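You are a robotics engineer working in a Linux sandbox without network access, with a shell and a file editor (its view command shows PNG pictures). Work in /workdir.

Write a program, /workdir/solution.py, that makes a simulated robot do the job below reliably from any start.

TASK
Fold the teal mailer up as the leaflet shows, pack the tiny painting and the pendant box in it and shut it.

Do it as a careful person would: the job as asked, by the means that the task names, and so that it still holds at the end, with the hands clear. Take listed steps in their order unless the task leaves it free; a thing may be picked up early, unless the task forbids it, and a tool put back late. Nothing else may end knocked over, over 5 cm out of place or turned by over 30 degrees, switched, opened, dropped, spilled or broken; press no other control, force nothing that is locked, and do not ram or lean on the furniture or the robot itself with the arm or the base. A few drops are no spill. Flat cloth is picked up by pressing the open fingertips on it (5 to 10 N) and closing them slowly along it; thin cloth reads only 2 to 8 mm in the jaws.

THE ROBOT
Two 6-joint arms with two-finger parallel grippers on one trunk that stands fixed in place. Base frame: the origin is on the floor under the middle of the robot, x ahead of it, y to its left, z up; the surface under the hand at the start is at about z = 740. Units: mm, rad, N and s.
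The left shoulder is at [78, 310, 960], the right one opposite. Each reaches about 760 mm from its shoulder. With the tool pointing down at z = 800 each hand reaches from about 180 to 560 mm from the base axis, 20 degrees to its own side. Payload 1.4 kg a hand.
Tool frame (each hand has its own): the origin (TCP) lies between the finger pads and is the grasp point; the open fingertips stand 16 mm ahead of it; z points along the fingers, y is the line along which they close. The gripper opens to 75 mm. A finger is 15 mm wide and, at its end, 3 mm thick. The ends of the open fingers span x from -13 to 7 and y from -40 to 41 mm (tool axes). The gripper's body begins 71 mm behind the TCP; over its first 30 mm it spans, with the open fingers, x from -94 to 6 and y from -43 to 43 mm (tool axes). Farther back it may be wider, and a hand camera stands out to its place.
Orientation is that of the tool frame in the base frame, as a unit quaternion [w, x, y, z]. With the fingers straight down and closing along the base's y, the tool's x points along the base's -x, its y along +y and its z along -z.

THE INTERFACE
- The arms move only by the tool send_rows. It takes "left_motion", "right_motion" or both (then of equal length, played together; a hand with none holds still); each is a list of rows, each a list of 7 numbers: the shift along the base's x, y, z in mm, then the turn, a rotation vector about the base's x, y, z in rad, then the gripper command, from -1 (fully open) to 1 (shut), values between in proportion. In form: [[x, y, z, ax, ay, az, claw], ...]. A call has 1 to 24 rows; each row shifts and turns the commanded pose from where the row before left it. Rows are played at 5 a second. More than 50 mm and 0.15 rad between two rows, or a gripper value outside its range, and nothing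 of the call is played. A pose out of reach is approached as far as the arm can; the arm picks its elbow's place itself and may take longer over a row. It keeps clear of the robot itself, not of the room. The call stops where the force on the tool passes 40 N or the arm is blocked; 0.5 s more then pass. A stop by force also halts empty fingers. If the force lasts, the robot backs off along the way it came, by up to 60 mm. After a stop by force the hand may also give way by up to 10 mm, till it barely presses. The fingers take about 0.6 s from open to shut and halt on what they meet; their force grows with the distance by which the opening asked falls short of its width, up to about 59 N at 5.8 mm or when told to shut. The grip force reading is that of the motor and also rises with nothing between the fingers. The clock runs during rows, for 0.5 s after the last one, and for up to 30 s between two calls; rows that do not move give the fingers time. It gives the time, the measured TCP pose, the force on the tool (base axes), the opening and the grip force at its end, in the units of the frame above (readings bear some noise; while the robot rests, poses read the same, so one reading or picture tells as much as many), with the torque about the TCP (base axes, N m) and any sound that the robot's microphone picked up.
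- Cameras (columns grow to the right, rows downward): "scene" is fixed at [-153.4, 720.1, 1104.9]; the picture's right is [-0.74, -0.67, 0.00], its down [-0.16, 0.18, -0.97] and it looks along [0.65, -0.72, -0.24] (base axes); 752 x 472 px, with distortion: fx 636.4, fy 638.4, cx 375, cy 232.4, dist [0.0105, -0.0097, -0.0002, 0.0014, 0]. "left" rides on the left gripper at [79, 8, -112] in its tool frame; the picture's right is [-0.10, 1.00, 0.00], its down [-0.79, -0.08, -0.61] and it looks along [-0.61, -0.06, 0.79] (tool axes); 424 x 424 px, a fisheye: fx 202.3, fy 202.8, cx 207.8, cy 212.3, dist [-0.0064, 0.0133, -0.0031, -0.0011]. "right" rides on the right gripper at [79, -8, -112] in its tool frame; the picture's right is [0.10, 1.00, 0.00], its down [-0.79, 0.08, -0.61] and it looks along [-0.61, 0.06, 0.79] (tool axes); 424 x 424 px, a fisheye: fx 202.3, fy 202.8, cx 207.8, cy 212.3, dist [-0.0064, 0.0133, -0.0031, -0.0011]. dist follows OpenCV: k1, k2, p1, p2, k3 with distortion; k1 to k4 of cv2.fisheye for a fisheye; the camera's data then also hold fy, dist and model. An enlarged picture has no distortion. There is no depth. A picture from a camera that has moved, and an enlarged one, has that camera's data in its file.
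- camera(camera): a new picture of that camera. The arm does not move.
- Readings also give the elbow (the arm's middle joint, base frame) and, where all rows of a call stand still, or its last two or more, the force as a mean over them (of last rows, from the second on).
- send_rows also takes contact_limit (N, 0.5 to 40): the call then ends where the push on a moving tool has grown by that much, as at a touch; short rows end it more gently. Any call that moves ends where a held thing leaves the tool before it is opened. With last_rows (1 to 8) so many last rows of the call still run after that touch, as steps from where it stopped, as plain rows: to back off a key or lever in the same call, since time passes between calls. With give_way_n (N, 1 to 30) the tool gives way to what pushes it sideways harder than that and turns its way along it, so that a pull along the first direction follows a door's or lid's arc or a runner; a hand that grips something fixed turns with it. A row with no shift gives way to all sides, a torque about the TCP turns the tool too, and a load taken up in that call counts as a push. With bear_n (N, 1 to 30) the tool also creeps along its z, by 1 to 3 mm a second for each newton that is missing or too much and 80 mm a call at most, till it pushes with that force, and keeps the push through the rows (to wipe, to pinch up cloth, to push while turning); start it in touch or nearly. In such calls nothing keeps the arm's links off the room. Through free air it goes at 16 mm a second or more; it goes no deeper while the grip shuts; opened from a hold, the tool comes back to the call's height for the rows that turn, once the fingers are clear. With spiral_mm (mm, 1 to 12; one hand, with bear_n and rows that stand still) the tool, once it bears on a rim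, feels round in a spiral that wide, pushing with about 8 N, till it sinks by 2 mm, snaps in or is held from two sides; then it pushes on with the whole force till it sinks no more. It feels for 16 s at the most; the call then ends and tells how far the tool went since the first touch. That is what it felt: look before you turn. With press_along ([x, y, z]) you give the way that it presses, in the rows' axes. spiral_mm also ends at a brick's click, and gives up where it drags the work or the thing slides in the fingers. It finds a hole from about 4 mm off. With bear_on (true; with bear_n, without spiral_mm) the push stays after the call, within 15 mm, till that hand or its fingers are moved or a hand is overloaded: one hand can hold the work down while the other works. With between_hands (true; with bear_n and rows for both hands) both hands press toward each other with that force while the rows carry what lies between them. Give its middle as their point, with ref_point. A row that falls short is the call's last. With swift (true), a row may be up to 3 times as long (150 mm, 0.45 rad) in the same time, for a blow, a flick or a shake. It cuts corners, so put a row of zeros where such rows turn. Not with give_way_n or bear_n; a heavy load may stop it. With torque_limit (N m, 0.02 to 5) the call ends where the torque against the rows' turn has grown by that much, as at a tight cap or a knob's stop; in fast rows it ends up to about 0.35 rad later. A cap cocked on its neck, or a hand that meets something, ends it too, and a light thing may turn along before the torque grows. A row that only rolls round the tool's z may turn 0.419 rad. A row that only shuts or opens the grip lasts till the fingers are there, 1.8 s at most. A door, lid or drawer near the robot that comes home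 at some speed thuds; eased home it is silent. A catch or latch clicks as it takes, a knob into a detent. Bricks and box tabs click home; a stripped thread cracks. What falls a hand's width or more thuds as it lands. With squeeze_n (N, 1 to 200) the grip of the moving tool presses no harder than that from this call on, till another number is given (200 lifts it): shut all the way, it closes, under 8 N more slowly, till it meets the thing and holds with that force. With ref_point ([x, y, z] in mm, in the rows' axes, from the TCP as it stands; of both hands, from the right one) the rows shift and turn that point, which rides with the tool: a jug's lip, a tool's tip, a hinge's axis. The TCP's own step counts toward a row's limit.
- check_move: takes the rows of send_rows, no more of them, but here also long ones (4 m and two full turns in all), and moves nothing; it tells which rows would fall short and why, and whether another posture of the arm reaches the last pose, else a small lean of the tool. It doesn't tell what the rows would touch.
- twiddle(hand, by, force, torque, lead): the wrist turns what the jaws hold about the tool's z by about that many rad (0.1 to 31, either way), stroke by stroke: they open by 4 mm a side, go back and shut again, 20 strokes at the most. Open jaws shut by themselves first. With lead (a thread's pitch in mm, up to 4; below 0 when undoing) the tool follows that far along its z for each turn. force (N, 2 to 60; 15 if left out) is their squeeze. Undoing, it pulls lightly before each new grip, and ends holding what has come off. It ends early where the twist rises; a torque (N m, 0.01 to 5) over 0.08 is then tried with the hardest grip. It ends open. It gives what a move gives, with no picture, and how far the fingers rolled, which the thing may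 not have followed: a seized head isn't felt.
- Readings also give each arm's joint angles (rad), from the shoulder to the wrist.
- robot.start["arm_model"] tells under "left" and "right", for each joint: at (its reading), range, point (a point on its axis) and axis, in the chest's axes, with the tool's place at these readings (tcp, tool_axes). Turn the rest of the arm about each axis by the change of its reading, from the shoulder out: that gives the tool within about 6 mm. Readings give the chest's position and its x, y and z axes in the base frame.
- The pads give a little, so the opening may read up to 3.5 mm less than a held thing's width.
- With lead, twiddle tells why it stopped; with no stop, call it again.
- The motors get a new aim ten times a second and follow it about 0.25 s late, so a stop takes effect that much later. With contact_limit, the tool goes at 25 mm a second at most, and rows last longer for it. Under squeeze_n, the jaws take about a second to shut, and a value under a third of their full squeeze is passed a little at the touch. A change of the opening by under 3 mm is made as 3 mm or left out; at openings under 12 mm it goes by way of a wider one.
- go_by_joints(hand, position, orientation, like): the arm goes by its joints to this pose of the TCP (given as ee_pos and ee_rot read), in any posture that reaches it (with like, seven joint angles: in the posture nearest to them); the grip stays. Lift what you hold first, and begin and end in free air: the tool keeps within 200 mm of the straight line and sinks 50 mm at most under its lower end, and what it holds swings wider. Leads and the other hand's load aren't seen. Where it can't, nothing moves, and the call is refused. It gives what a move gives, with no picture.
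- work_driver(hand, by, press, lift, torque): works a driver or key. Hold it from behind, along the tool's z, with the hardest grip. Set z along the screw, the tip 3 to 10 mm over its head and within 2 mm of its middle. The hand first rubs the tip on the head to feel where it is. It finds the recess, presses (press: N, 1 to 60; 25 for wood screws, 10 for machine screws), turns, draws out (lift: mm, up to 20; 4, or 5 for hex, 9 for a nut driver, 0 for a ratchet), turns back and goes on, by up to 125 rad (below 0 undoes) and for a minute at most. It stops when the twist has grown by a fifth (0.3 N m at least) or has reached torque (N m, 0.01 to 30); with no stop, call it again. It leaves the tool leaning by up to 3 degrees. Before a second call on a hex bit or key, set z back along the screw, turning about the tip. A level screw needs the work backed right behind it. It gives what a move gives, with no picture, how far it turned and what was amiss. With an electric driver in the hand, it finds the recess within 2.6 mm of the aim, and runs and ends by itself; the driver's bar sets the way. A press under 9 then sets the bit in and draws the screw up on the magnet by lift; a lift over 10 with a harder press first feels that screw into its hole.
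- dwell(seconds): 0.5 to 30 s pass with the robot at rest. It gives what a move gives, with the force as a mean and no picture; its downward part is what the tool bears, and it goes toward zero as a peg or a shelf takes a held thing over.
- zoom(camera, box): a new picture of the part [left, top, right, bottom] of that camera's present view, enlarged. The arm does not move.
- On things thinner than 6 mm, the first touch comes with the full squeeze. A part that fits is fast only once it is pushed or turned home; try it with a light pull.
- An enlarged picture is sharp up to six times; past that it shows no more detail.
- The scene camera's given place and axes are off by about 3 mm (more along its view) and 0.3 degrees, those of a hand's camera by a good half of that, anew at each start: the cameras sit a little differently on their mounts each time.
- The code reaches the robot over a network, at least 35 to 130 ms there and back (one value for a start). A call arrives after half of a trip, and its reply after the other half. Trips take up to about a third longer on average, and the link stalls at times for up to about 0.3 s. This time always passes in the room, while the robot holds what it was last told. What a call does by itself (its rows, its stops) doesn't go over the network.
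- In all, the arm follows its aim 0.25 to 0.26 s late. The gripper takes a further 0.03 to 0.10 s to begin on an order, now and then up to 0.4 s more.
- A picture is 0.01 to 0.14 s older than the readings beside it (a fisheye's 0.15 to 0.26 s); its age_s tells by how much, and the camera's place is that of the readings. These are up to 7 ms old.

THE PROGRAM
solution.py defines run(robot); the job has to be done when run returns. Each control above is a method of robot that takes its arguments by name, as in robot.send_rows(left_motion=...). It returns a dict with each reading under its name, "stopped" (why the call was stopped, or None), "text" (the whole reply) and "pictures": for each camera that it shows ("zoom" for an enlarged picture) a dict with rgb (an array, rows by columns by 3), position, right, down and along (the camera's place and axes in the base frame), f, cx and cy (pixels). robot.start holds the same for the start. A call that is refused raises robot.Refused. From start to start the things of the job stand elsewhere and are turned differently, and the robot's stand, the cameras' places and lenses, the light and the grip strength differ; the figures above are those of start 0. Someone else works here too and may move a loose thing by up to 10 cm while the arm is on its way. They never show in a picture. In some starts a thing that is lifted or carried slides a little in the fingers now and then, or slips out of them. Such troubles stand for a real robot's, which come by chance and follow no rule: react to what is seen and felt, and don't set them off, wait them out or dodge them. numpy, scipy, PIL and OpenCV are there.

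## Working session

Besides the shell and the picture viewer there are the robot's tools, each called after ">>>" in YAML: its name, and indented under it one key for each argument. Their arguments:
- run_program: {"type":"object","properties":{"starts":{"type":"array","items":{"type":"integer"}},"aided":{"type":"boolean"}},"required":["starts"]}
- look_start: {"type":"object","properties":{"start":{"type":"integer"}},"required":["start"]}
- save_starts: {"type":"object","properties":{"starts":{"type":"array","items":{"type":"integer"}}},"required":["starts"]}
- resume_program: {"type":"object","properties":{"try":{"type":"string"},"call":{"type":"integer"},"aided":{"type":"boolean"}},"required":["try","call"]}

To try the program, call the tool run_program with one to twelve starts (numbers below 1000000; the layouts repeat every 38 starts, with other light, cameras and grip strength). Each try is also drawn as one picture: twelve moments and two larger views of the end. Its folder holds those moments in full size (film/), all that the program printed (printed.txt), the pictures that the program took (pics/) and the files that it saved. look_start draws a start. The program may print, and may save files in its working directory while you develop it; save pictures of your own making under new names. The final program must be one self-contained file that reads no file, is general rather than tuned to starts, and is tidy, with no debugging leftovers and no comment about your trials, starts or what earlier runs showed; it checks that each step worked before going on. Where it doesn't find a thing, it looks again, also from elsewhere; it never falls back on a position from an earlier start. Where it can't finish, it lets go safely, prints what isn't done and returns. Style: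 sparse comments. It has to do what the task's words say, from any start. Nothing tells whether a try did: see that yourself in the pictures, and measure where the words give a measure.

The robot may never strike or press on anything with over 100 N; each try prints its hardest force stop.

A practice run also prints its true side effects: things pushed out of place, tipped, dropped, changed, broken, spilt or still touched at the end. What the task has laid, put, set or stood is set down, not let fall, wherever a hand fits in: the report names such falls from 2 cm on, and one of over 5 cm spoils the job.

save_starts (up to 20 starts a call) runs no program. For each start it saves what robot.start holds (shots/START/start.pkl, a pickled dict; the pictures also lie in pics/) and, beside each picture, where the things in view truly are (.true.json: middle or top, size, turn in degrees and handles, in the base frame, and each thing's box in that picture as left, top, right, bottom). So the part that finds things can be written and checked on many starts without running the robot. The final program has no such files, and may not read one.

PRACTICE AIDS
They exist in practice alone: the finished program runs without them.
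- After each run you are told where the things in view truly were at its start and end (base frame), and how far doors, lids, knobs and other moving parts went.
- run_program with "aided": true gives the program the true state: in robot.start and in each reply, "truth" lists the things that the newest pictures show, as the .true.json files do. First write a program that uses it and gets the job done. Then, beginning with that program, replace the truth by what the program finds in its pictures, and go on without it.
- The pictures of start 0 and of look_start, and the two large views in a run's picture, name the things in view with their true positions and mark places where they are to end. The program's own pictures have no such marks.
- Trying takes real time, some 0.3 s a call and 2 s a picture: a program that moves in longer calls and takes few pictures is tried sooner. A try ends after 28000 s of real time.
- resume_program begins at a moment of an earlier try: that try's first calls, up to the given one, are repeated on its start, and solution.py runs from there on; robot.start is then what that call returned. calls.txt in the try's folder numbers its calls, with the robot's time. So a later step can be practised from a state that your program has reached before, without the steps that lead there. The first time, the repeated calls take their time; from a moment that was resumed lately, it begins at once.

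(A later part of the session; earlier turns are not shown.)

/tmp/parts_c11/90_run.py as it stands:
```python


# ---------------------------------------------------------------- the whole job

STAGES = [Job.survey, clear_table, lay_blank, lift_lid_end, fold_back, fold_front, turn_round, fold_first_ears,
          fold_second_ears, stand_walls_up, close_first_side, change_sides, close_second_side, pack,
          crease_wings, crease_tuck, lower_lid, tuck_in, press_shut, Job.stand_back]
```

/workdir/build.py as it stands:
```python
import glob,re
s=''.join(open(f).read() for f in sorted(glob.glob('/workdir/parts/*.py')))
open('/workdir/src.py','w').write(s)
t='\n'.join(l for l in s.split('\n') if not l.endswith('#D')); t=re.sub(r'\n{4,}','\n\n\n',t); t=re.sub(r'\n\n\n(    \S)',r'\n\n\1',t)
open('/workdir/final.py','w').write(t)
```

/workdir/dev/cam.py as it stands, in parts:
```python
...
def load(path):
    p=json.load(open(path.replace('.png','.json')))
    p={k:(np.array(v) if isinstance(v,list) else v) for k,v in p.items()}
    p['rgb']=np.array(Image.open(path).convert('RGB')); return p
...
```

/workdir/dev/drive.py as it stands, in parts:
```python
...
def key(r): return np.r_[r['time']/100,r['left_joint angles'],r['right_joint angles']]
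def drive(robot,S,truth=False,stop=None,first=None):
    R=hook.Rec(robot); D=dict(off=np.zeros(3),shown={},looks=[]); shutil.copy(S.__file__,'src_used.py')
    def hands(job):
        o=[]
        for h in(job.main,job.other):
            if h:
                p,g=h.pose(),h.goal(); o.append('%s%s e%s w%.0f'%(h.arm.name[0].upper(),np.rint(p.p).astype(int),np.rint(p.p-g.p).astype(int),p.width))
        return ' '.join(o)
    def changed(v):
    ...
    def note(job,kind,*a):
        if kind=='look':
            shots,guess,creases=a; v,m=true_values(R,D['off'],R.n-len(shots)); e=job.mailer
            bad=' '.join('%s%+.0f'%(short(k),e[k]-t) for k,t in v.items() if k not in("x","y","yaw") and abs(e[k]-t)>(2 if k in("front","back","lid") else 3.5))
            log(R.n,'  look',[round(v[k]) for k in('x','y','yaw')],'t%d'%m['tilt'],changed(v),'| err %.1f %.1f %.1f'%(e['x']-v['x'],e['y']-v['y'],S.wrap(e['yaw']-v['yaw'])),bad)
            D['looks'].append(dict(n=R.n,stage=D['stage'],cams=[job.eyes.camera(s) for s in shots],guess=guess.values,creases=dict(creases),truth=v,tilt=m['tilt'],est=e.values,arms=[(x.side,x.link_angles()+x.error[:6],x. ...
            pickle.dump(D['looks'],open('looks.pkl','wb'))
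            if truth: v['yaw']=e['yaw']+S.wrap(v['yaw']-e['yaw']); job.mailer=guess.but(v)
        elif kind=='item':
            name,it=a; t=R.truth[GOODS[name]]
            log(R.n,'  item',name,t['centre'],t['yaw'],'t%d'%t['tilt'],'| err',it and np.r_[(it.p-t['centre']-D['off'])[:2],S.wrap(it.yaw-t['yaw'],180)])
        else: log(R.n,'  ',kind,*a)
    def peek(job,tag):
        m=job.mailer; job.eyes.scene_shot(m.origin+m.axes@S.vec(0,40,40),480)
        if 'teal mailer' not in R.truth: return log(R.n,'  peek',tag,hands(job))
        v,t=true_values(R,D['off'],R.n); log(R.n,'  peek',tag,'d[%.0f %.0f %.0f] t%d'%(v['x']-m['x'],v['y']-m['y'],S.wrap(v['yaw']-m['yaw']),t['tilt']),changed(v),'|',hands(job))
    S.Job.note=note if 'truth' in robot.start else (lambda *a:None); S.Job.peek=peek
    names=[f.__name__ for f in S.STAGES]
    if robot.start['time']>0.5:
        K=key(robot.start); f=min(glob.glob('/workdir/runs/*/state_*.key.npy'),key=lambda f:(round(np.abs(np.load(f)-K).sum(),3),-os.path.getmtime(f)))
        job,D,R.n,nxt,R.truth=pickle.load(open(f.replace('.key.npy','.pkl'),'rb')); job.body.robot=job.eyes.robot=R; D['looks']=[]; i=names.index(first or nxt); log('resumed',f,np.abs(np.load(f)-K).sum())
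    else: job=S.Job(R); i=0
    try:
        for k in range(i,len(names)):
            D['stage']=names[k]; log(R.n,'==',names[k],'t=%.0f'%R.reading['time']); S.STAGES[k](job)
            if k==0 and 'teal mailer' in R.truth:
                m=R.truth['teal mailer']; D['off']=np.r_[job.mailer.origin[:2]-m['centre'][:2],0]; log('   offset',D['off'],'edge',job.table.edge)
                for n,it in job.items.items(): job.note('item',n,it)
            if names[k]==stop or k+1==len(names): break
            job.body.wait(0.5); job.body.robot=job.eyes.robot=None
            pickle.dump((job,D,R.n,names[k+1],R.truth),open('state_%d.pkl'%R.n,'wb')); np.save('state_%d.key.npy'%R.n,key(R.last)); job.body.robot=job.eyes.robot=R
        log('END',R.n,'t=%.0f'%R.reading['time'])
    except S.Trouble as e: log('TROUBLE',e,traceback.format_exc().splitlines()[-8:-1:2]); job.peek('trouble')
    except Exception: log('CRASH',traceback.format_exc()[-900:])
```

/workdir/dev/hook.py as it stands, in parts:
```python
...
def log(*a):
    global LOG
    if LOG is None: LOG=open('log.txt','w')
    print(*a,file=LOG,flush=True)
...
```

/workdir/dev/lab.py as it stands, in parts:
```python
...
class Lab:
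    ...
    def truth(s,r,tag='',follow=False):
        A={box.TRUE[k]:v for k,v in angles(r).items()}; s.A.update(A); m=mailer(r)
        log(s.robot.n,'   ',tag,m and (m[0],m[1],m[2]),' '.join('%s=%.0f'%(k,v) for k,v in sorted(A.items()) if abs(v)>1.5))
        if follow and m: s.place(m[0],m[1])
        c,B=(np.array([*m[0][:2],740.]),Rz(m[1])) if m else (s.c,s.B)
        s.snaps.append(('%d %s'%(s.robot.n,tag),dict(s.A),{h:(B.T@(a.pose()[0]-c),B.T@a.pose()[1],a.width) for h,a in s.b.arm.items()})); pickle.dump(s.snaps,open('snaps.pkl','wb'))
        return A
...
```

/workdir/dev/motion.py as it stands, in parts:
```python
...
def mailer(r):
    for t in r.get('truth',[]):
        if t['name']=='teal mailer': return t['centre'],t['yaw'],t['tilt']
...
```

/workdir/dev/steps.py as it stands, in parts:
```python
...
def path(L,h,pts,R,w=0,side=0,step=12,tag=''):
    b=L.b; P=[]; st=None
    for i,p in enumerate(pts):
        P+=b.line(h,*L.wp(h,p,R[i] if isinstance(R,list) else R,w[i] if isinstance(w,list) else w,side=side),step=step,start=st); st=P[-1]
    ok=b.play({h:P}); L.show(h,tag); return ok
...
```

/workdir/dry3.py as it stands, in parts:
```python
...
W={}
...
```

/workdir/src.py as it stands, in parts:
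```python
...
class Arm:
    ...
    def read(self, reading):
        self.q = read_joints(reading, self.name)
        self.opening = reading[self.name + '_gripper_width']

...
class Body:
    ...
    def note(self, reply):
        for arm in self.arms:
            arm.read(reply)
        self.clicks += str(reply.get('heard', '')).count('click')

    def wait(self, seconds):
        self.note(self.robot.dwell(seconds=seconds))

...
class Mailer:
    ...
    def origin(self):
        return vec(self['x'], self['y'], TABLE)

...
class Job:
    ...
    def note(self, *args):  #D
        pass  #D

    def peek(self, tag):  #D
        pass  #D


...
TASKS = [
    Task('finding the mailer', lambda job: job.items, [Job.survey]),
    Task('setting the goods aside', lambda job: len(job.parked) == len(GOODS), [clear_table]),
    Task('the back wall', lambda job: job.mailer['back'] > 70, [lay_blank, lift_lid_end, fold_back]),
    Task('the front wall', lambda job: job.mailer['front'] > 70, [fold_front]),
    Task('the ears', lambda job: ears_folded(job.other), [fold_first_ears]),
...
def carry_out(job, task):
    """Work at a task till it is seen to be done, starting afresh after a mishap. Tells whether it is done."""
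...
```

```bash
cd /workdir && cat parts/85_shut.py parts/90_run.py dev/hook.py dry3.py lg.sh
```

```text
# ---------------------------------------------------------------- packing and shutting

def pack_item(job, arm, name):
    body = job.body
    way = pick_up(job, arm, name, PACKING_WAYS)
    if not way:
        park(job, arm, name)
        way = pick_up(job, arm, name, PACKING_WAYS)
    require(way, f'the {name} is out of reach')
    lifted = arm.goal()
    job.way_back[arm] = [shifted(lifted, -18 * Z)]
    job.look()
    mailer = job.mailer
    inside = Item(name, mailer.origin + mailer.axes @ vec(-31 * arm.side, 4, CARD), mailer['yaw'] + 90)
    place = item_grip(inside, way, 0)
    beside = shifted(place, 24 * Z + mailer.axes @ vec(-140 * arm.side, -10, 0))
    body.move({arm: [beside._replace(p=vec(*beside.p[:2], lifted.p[2]))]}, step=15)
    require(holds(arm, name), f'the {name} slipped out')
    job.way_back[arm] = [shifted(beside, 50 * Z), shifted(beside, -(24 + CARD) * Z)]
    body.move({arm: [shifted(beside, 50 * Z), shifted(place, 74 * Z + mailer.axes @ (-10 * Y))]}, step=15)
    job.peek('over')  #D
    carried = holds(arm, name)
    if carried:
        body.move({arm: [shifted(place, 30 * Z), place]}, step=8)
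        body.move({arm: [shifted(place, width=arm.opening + 8)]}, rows=4)
        job.peek('set')  #D
        body.move({arm: [drawn_back(shifted(place, 30 * Z), 60, arm.width)]}, step=12)
    del job.way_back[arm]
    body.swing({arm: sided(arm, vec(350, -220, 900), 0, 180, 25)})
    if not carried:
        # It fell either into the mailer or beside it.
        with suppress(Trouble):
            spot_item(job, name)
            return
    job.packed.add(name)


def pack(job):
    """Set the goods side by side in the mailer."""
    bring_home(job.main)
    job.stand_back()
    for arm, name in goods_arms(job):
        if name not in job.packed:
            pack_item(job, arm, name)
    job.look()


def wing_grip(lean, fold, force=NONE):
    """Fingers on a wing that is folded in by `fold`, with the lid leaning in by `lean`."""
    along, inward = vec(0, -sin(lean), cos(lean)), vec(0, -cos(lean), -sin(lean))
    out = X * cos(fold) + inward * sin(fold)
    R = tool_along(-along * cos(50) - out * sin(50), along * sin(50) - out * cos(50))
    return Pose(on_lid(58, lean, x=77) + 24 * out, R, force=force)


def tuck_grip(lean, angle):
    """Fingers on the tuck's end, which stands at `angle` from the upright."""
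    out = vec(0, -sin(angle), cos(angle))
    R = tool_along(-out * cos(20) - X * sin(20), out * sin(20) - X * cos(20))
    return Pose(on_lid(104.5, lean, x=35) + 24 * out, R)


def crease_wings(job):
    bring_home(job.main)
    hands = job.main, job.other
    before = [job.mailer[hand.own('wing')] for hand in hands]
    grips = {hand: wing_grip(job.mailer.lean, fold) for hand, fold in zip(hands, before)}
    go({hand: [at(185, -10, 150, tool(180, 0, 50), 40), drawn_back(grips[hand], 65, 40)] for hand in hands},
       squeeze_n=ANY_SQUEEZE)
    go({hand: [drawn_back(grips[hand], 0, 40)] for hand in hands}, rows=4)
    go({hand: [grips[hand], wing_grip(0, fold)] for hand, fold in zip(hands, before)}, rows=4, squeeze_n=4)
    job.peek('pinched')  #D
    for hand in hands:
        hand.pinch(hand.goal(), 'a wing')
    for folds, rows, seconds in ((20, 105), 16, 6), ((105, 45), 16, 6), ((58, 58), 8, 0.5):
        follow({hand: [wing_grip(0, fold, -2 * Z) for fold in np.linspace(a, b, rows)]
                for hand, a, b in zip(hands, before, folds)})
        job.peek('wings')  #D
        job.body.wait(seconds)
        before = folds
    job.mailer = job.mailer.but({('wing', 1): 57, ('wing', -1): 57})


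def let_go(hand, distance):
    grip = hand.goal()
    hand.go(drawn_back(grip, 0, 30), rows=3)
    hand.hover(drawn_back(grip, distance, 30))


def crease_tuck(job):
    main, other = job.main, job.other
    let_go(main, 70)
    other.go(wing_grip(15, 58), rows=3)
    first = 15, 15 + job.mailer['tuck']
    grip = tuck_grip(*first)
    main.hover(drawn_back(grip, 65, 40))
    main.go(drawn_back(grip, 0, 40), rows=4)
    main.pinch(grip, 'the tuck', rows=3, squeeze_n=4)
    job.peek('tuck held')  #D
    for start, end, rows, seconds in (first, (-22, 80), 16, 8), ((-22, 80), (12, 72), 8, 0.5):
        way = np.linspace(start, end, rows)
        follow({main: [tuck_grip(*angles) for angles in way], other: [wing_grip(lean, 58) for lean, _ in way]})
        job.peek('tuck')  #D
        job.body.wait(seconds)
    let_go(main, 55)
    main.hover(at(170, -30, 190, tool(150, -20, 55), 30))
    other.follow([wing_grip(lean, 58, -3 * Z) for lean in (16, 20, 24, 27)])
    job.body.wait(4)
    other.go(wing_grip(15, 58), rows=3)
    let_go(other, 70)
    job.look({'lid': 5, 'tuck': 55})


def flaps_creased(job):
    return job.mailer['tuck'] > 40 and all(job.mailer['wing', side] for side in (1, -1))


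def fork(x, y, z, width, force=(0, 0)):
    """Open fingers from the side: the lower one at x, for the wing; the upper one at y and z, for the tuck."""
    fingers = tool(90, -15, 56)[:, 2]
    R = tool_along(fingers, Y - fingers * fingers[1])
    down = -np.sign(R[2, 1]) * width * R[:, 1]
    return Pose(vec(x - down[0], y, z) + down / 2, R, width, vec(force[0], 0, force[1]))


def lower_lid(job):
    """Lead the lid down by the tuck's root while both wings are pushed inside the walls."""
    hands, lean = (job.main, job.other), job.mailer.lean
    first = max(lean, 18)
    _, y, z = on_lid(104.5, lean)

    def forked(lean, x=75, force=(-2, -2)):
        _, y, z = on_lid(104.5, lean)
        return fork(x, y - np.interp(lean, [10, 50], [14, -3]), z + np.interp(lean, [3, 20], [8, 3]),
                    np.interp(lean, [20, 52], [75, 55]), force)

    go({hand: [fork(150, y - 14, z + 30, FULL_WIDTH)] for hand in hands}, squeeze_n=ANY_SQUEEZE)
    go({hand: [fork(104, y - 14, z + 28, FULL_WIDTH)] for hand in hands}, step=12)
    for path in ([forked(a, 104, (0, -2)) for a in np.linspace(lean, first, 7)],
                 [forked(first, x, (-2 * (104 - x) / 29, -2)) for x in np.linspace(100, 75, 7)],
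                 [forked(a) for a in ramp(first, 51, 3)]):
        follow({hand: path for hand in hands})
        job.peek('forks')  #D
    go({hand: [shifted(hand.goal(), vec(22, 0, -4), force=-1.5 * Z)] for hand in hands}, rows=4)
    job.look({'lid': 45, 'tuck': 70, ('wing', 1): 88, ('wing', -1): 88})
    require(job.mailer.lean > 36, 'the wings did not go in')


def over_ridge(lean, bend, tilt, width=None, force=NONE):
    """Fingers astride the crease between lid and tuck, the front one on the tuck; with no width, the other on the lid."""
    across, outside = vec(0, cos(tilt), sin(tilt)), vec(0, cos(lean), sin(lean))
    angle, down = lean + bend, np.cross(across, X)
    front = on_lid(104.5, lean, x=4) + 30 * vec(0, -sin(angle), cos(angle)) + 2 * vec(0, cos(angle), sin(angle))
    width = width or min(FULL_WIDTH, (on_lid(0, lean, 2) - front) @ outside / (across @ outside))
    R = tool_along(down * cos(22) - X * sin(22), -X * cos(22) - down * sin(22))
    return Pose(front + width / 2 * across - 2 * down, R, width, force)


def bend_tuck(job):
    """Push the tuck under the lid, while the other hand steadies the mailer. Gives the main hand's lead."""
    main, other, R = job.main, job.other, tool(90, -10, 55)
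    main.go(shifted(main.goal(), vec(55, 0, 12)), rows=3)
    above = shifted(over_ridge(45, 62, 0, FULL_WIDTH), 40 * Z)
    main.hover(above._replace(p=vec(110, -15, 175)), above)
    job.look()
    main.go(over_ridge(job.mailer.lean, job.mailer['tuck'], 0, FULL_WIDTH, -Z), rows=5)
    other.hover(shifted(other.goal(), vec(60, 0, 10)), rows=3)
    job.look()
    other.hover(at(125, -10, 85, R))
    other.go(at(85, -10, 72, R), at(85, -10, 64, R, force=-8 * Z), rows=4)
    job.look()
    lead = main.track([over_ridge(job.mailer.lean, bend, 0, FULL_WIDTH, vec(0, push, -1.5))
                       for bend, push in np.linspace((job.mailer['tuck'] + 4, 0.5), (104, 3), 8)])
    job.peek('bent')  #D
    job.look({'tuck': 104})
    return lead


def tuck_in(job):
    """Take the bent tuck and the lid between the fingers, and lower the tuck behind the front wall."""
    main, other, lead = job.main, job.other, bend_tuck(job)
    extra, lean = np.clip(104 - job.mailer['tuck'], -10, 15), job.mailer.lean
    lead = main.track([over_ridge(lean - 6 + a, 106 + extra, 0, force=vec(0, 3 - a / 5, -1.5 - a / 8))
                       for a in (0, 3, 6, 8)], lead)
    for start, end, bend in (lean + 3, 54, 110), (56, 70, 112):
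        lead = main.track([over_ridge(a, bend + extra, max(a - 47, 0), force=vec(0, 1.4, -2.5))
                           for a in np.linspace(start, end, 6)], lead)
        job.peek('entered')  #D
        job.look({'lid': end, 'tuck': bend})
        extra = np.clip(extra + bend - job.mailer['tuck'], -10, 20)
    require(tuck_is_in(job), 'the tuck missed the inside of the front wall')
    grip = main.pose()._replace(R=main.goal().R)
    finger, level = grip.p + grip.width / 2 * vec(0, cos(23), sin(23)), over_ridge(45, 62, 0).R
    press = [by_finger(swung(grip._replace(p=finger), on_lid(0, 0), X, a).p, level, FULL_WIDTH, Y, -4 * Z)
             for a in range(2, 20, 3)]
    main.go(press[0], rows=4)
    job.peek('freed')  #D
    main.follow(press[1:])
    job.peek('lowered')  #D
    main.hover(shifted(press[0], 40 * Z), rows=3)
    other.go(shifted(other.goal(), 2 * Z), rows=3)
    other.hover(shifted(other.goal(), vec(65, 0, 35)))
    job.look({'lid': 82, 'tuck': 95})


def tuck_is_in(job):
    return job.mailer.lean > 63 and job.mailer['tuck'] > 84


def shut_lid(job):
    main, R = job.main, tool(180, -20, 35)
    if not tuck_is_in(job):
        lower_lid(job)
        tuck_in(job)
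    require(tuck_is_in(job), 'the tuck came out again')
    main.hover(Pose(on_lid(85, 70, 25), R))
    main.follow([Pose(on_lid(85, lean, 3), R, force=-np.interp(lean, [70, 90], [2, 8]) * Z) for lean in range(72, 93, 3)])
    job.body.wait(15)
    main.hover(at(30, -30, 120, R), rows=4)
    job.stand_back()
    job.look({'lid': 90, 'tuck': 90})


# ---------------------------------------------------------------- the whole job

Task = namedtuple('Task', 'name done steps')
TASKS = [
    Task('finding the mailer', lambda job: job.items, [Job.survey]),
    Task('setting the goods aside', lambda job: len(job.parked) == len(GOODS), [clear_table]),
    Task('the back wall', lambda job: job.mailer['back'] > 70, [lay_blank, lift_lid_end, fold_back]),
    Task('the front wall', lambda job: job.mailer['front'] > 70, [fold_front]),
    Task('the ears', lambda job: ears_folded(job.other), [fold_first_ears]),
    Task('the first side wall', lambda job: side_is(job.other, LATCHED),
         [fold_second_ears, stand_walls_up, close_first_side]),
    Task('the second side wall', lambda job: side_is(job.main, LATCHED), [close_second_side]),
    Task('packing', lambda job: len(job.packed) == len(GOODS), [pack]),
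    Task('the wings and the tuck', flaps_creased, [crease_wings, crease_tuck]),
    Task('shutting the lid', lambda job: job.mailer.lean > 85 and tuck_is_in(job), [shut_lid])]


def carry_out(job, task):
    """Work at a task till it is seen to be done, starting afresh after a mishap. Tells whether it is done."""
    for _ in range(4):
        try:
            for step in task.steps:
                step(job)
            require(task.done(job), 'it did not come out right')
            return True
        except (Trouble, job.body.robot.Refused) as trouble:
            print(f'Trouble with {task.name}: {trouble}.')
            job.note('trouble', trouble)  #D
        with suppress(Trouble, job.body.robot.Refused):
            job.withdraw()
            if job.items:
                job.look()
        if task.done(job):
            return True
    return False


def run(robot):
    job = Job(robot)
    for number, task in enumerate(TASKS):
        if not carry_out(job, task):
            print('Not done: ' + ', '.join(task.name for task in TASKS[number:]) + '.')
            return
    print('The mailer is folded, packed and shut.')
"""dev wrapper: records calls, logs, saves and restores the job at stage borders"""
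import sys, os, glob, pickle, time, traceback, json, inspect, shutil
import numpy as np
from PIL import Image
np.set_printoptions(precision=1,suppress=True,linewidth=200)
LOG=None
def log(*a):
    global LOG
    if LOG is None: LOG=open('log.txt','w')
    print(*a,file=LOG,flush=True)
def strip(r):
    r=dict(r); r['pictures']={k:{a:b for a,b in p.items() if a!='rgb'} for k,p in (r.get('pictures') or {}).items()}; r.pop('text',None); return r
def read(folder,pics=True):
    out=[]
    with open(os.path.join(folder,'rec.pkl'),'rb') as f:
        while True:
            try: out.append(pickle.load(f))
            except Exception: return out
def files(folder,rec):
    """call number -> picture file"""
    F=sorted((f for f in glob.glob(folder+'/pics/*.png') if not os.path.basename(f).startswith('000')),key=lambda f:int(os.path.basename(f).split('_')[0]))
    N=[e[0] for e in rec if e[1] in('camera','zoom')]
    return dict(zip(N[::-1],F[::-1])) if len(F)>len(N) else dict(zip(N,F))
def with_rgb(folder,n,r,F):
    r=dict(r,text=''); r['pictures']={k:dict(p,rgb=np.array(Image.open(F.get(n) or '%s/pics/000_%s.png'%(folder,k)).convert('RGB'))) for k,p in r['pictures'].items()}; return r
class End(BaseException): pass
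class Rec:
    def __init__(s,robot,n=0):
        s._r=robot; s.n=n; s._f=open('rec.pkl','wb'); s.start=robot.start; s.Refused=robot.Refused; s.last=s.start; s.reading=s.start; s.truth={}; s._dump((n,'start',{},s.start))
    def _dump(s,e):
        pickle.dump((*e[:3],strip(e[3])),s._f); s._f.flush()
        for t in e[3].get('truth') or []: s.truth[t['name']]=dict(t,n=s.n)
    def __getattr__(s,name):
        if name.startswith('_'): raise AttributeError(name)
        def call(**kw):
            s.n+=1; r=getattr(s._r,name)(**kw); s._dump((s.n,name,kw,r)); s.last=r
            if 'time' in r: s.reading=r
            for l in r.get('text','').splitlines():
                if l.strip() and not l.startswith(('stops so far','time','left_','right_','chest','left joints','right joints','taken')) and name not in('zoom','camera'): log(s.n,'TEXT',l[:150])
            return r
        return call
class Replay:
    """offline robot that gives the recorded replies in their order"""
    Refused=RuntimeError
    def __init__(s,folder):
        s._d=folder; s._rec=read(folder); s._F=files(folder,s._rec); s.n=0; s.truth={}; s.start=s.reading=s._take(0)
    def _take(s,i):
        n,_,_,r=s._rec[i]
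        for t in r.get('truth') or []: s.truth[t['name']]=dict(t,n=n)
        return with_rgb(s._d,n,r,s._F)
    def __getattr__(s,name):
        if name.startswith('_'): raise AttributeError(name)
        def call(**kw):
            while True:
                s.n+=1
                if s.n>=len(s._rec): raise End()
                if s._rec[s.n][1]==name: break
            s.last=s._take(s.n); return s.last
        return call
"""offline reach check of the stages with a perfect robot"""
import sys; sys.path[:0]=['/workdir/dev','/workdir']
import src as S, hook, pickle, numpy as np, traceback
from src import *
np.set_printoptions(precision=1,suppress=True,linewidth=200)
class Fake:
    def __init__(s): s.start=pickle.load(open('shots/5/start.pkl','rb'))
def make(x,yaw,edge=290,leaf=760):
    job=Job(Fake()); job.mailer=blank_at(vec(x,0,TABLE),yaw); t=job.table=Table.__new__(Table); t.edge=edge; t.room=distance_to((GRID[...,0]>=leaf)&(np.abs(GRID[...,1])<200)); return job
W={}
def send(self,commands,**o):
    for i in range(len(next(iter(commands.values())))):
        B={}
        for a in self.arms:
            q=commands[a][i][0] if a in commands else a.command; B[a]=arm_balls(a.side,q)
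            W['reach']=min(W.get('reach',9),inverse(a.side,*forward(a.side,q))[1]); W['plat']=min(W.get('plat',999),platform_gap(*B[a])); W['table']=min(W.get('table',999),(B[a][0][2:,2]-TABLE-B[a][1][2:]).min())
            W['xmax']=max(W.get('xmax',0),(B[a][0][:,0]+B[a][1]).max())
        (c,r),(d,s)=B.values(); W['gap']=min(W.get('gap',999),(np.linalg.norm(c[:,None]-d,axis=-1)-r[:,None]-s).min()); W['rows']=W.get('rows',0)+1
    for a in self.arms: a.q=a.aim+BACKLASH*a.way; a.opening=a.width if a.width else 47
S.Body.send=send; S.Body.wait=lambda s,t:None
def look(self,creases=(),**k): self.mailer=self.mailer.but(dict(creases))
S.Job.look=look; S.spot_item=lambda job,name,near=None: job.items[name]
if __name__=='__main__':
  for x,yaw,edge,leaf in eval(sys.argv[1]):
    job=make(x,yaw,edge,leaf); job.stand_back(); job.items={'painting':Item('painting',vec(520,400,TABLE),0),'pendant box':Item('pendant box',vec(520,-400,TABLE),0)}; print(x,yaw)
    for f in STAGES[2:]:
        W.clear()
        try: f(job)
        except Trouble as e: print('TROUBLE',e,traceback.format_exc().splitlines()[3:7])
        if W: print('  %-18s'%f.__name__,' '.join('%s %.2f'%kv if kv[0]=='reach' else '%s %.0f'%kv for kv in W.items()))
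#!/bin/bash
# lg.sh RUN [from-stage] [to-stage]
for d in runs/$1*; do echo "#### $d"; grep -v "  item \|peek gripped" $d/log.txt | awk -v a="== ${2:-}" -v b="== ${3:-zzz}" 'index($0,b){exit} index($0,a){p=1} p' | sed 's/  */ /g; s/\[ /[/g' | cut -c1-${W:-150}; done
```

```bash
cd /workdir && python3 - <<'E'
s=open('dev/drive.py').read()
i=s.index("    S.Job.note=note")
s=s[:i]+'''    S.Job.note=note if 'truth' in robot.start else (lambda *a:None); S.Job.peek=peek
    tasks=list(S.TASKS); skip=set(); D['fresh']=True
    if robot.start['time']>0.5:
        K=key(robot.start); f=min(glob.glob('/workdir/runs/*/state_*.key.npy'),key=lambda f:(round(np.abs(np.load(f)-K).sum(),3),-os.path.getmtime(f)))
        job,D,R.n,nxt,R.truth=pickle.load(open(f.replace('.key.npy','.pkl'),'rb')); job.body.robot=job.eyes.robot=R; D['looks']=[]; D['fresh']=True; nxt=first or nxt; log('resumed',f,np.abs(np.load(f)-K).sum())
        while nxt not in [g.__name__ for g in tasks[0].steps]: tasks.pop(0)
        names=[g.__name__ for g in tasks[0].steps]; skip=set(names[:names.index(nxt)])
    else: job=S.Job(R)
    class Stop(BaseException): pass
    def wrapped(f):
        name=f.__name__
        def step(job):
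            if name in skip: return skip.discard(name)
            if not D.pop('fresh',False):
                job.body.wait(0.5); job.body.robot=job.eyes.robot=None; views,job.views=job.views,None
                pickle.dump((job,dict(D,looks=[]),R.n,name,R.truth),open('state_%d.pkl'%R.n,'wb')); np.save('state_%d.key.npy'%R.n,key(R.last)); job.body.robot=job.eyes.robot=R; job.views=views
            D['stage']=name; log(R.n,'==',name,'t=%.0f'%R.reading['time'])
            try: f(job)
            except S.Trouble as e:
                log('TROUBLE',e,' '.join('%s:%d'%(x.name,x.lineno) for x in traceback.extract_tb(e.__traceback__)[1:5])); job.mailer and job.peek('trouble')
                D['troubles']=D.get('troubles',0)+1
                if D['troubles']>=troubles: raise Stop()
                raise
            if name=='survey' and 'teal mailer' in R.truth:
                m=R.truth['teal mailer']; D['off']=np.r_[job.mailer.origin[:2]-m['centre'][:2],0]; log('   offset',D['off'],'edge',job.table.edge)
                for n,it in job.items.items(): job.note('item',n,it)
            if name==stop: raise Stop()
        return step
    D['troubles']=0
    try:
        for t in tasks:
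            if not S.carry_out(job,t._replace(steps=[wrapped(f) for f in t.steps])): log('GAVE UP',t.name); break
        else: log('END',R.n,'t=%.0f'%R.reading['time'])
    except Stop: log('STOPPED',R.n)
    except Exception: log('CRASH',traceback.format_exc()[-900:])
'''
s=s.replace("truth=False,stop=None,first=None)","truth=False,stop=None,first=None,troubles=4)")
s=s.replace('''abs(e[k]-t)>(2 if k in("front","back","lid") else 3.5))''','''abs(e[k]-t)>({"front":4,"back":2,"lid":3,"tuck":4}.get(k,22)))''')
open('dev/drive.py','w').write(s)
s=open('dry3.py').read()
s=s.replace("for f in STAGES[2:]:","for f in [f for t in TASKS[2:] for f in t.steps]:").replace("a.opening=a.width if a.width else 47","a.opening=a.width if a.width else (47 if S.GOODS_NOW else 3)")
s=s.replace("W={}","W={}; S.GOODS_NOW=False; S.agreement=lambda *a:0").replace("        W.clear()","        W.clear(); S.GOODS_NOW=f.__name__=='pack'")
open('dry3.py','w').write(s)
E
cat > solution.py <<'E'
import sys; sys.path[:0]=['/workdir/dev','/workdir']
import src, drive
def run(robot): drive.drive(robot,src,troubles=3)
E
python3 build.py && python3 dry3.py "[(395,0,290,760),(395,180,290,760)]"; python3 -m pyflakes final.py 2>&1 | head
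```

```text
395 0
  lift_lid_end       reach 0.49 plat 115 table -25 xmax 500 gap 202 rows 69
  fold_back          reach 0.33 plat 115 table -25 xmax 526 gap 29 rows 80
  fold_front         reach 0.33 plat 39 table -10 xmax 526 gap 15 rows 131
  fold_first_ears    reach 0.36 plat 26 table 3 xmax 600 gap 92 rows 145
  fold_second_ears   reach 0.36 plat 31 table 3 xmax 600 gap 92 rows 132
  stand_walls_up     reach 0.39 plat 69 table 8 xmax 514 gap 38 rows 108
  close_first_side   reach 0.53 plat 61 table 9 xmax 478 gap 20 rows 246
  close_second_side  reach 0.44 plat 50 table 12 xmax 485 gap 23 rows 286
  pack               reach 0.71 plat 82 table 43 xmax 570 gap 121 rows 193
  crease_wings       reach 0.43 plat 104 table 104 xmax 551 gap 53 rows 75
  crease_tuck        reach 0.28 plat 60 table 31 xmax 537 gap 28 rows 85
  shut_lid           reach 0.36 plat 76 table 35 xmax 526 gap 70 rows 162
395 180
  lift_lid_end       reach 0.49 plat 115 table -25 xmax 500 gap 202 rows 69
  fold_back          reach 0.33 plat 115 table -25 xmax 526 gap 29 rows 80
  fold_front         reach 0.33 plat 39 table -10 xmax 526 gap 15 rows 131
  fold_first_ears    reach 0.36 plat 26 table 3 xmax 600 gap 92 rows 146
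  fold_second_ears   reach 0.36 plat 31 table 3 xmax 600 gap 92 rows 132
  stand_walls_up     reach 0.39 plat 69 table 8 xmax 514 gap 38 rows 108
  close_first_side   reach 0.53 plat 61 table 9 xmax 478 gap 20 rows 246
  close_second_side  reach 0.44 plat 50 table 12 xmax 485 gap 23 rows 286
  pack               reach 0.71 plat 82 table 43 xmax 570 gap 121 rows 193
  crease_wings       reach 0.43 plat 104 table 104 xmax 551 gap 53 rows 75
  crease_tuck        reach 0.28 plat 60 table 31 xmax 537 gap 28 rows 85
  shut_lid           reach 0.36 plat 76 table 35 xmax 526 gap 70 rows 162
python3.13: No module named pyflakes
```

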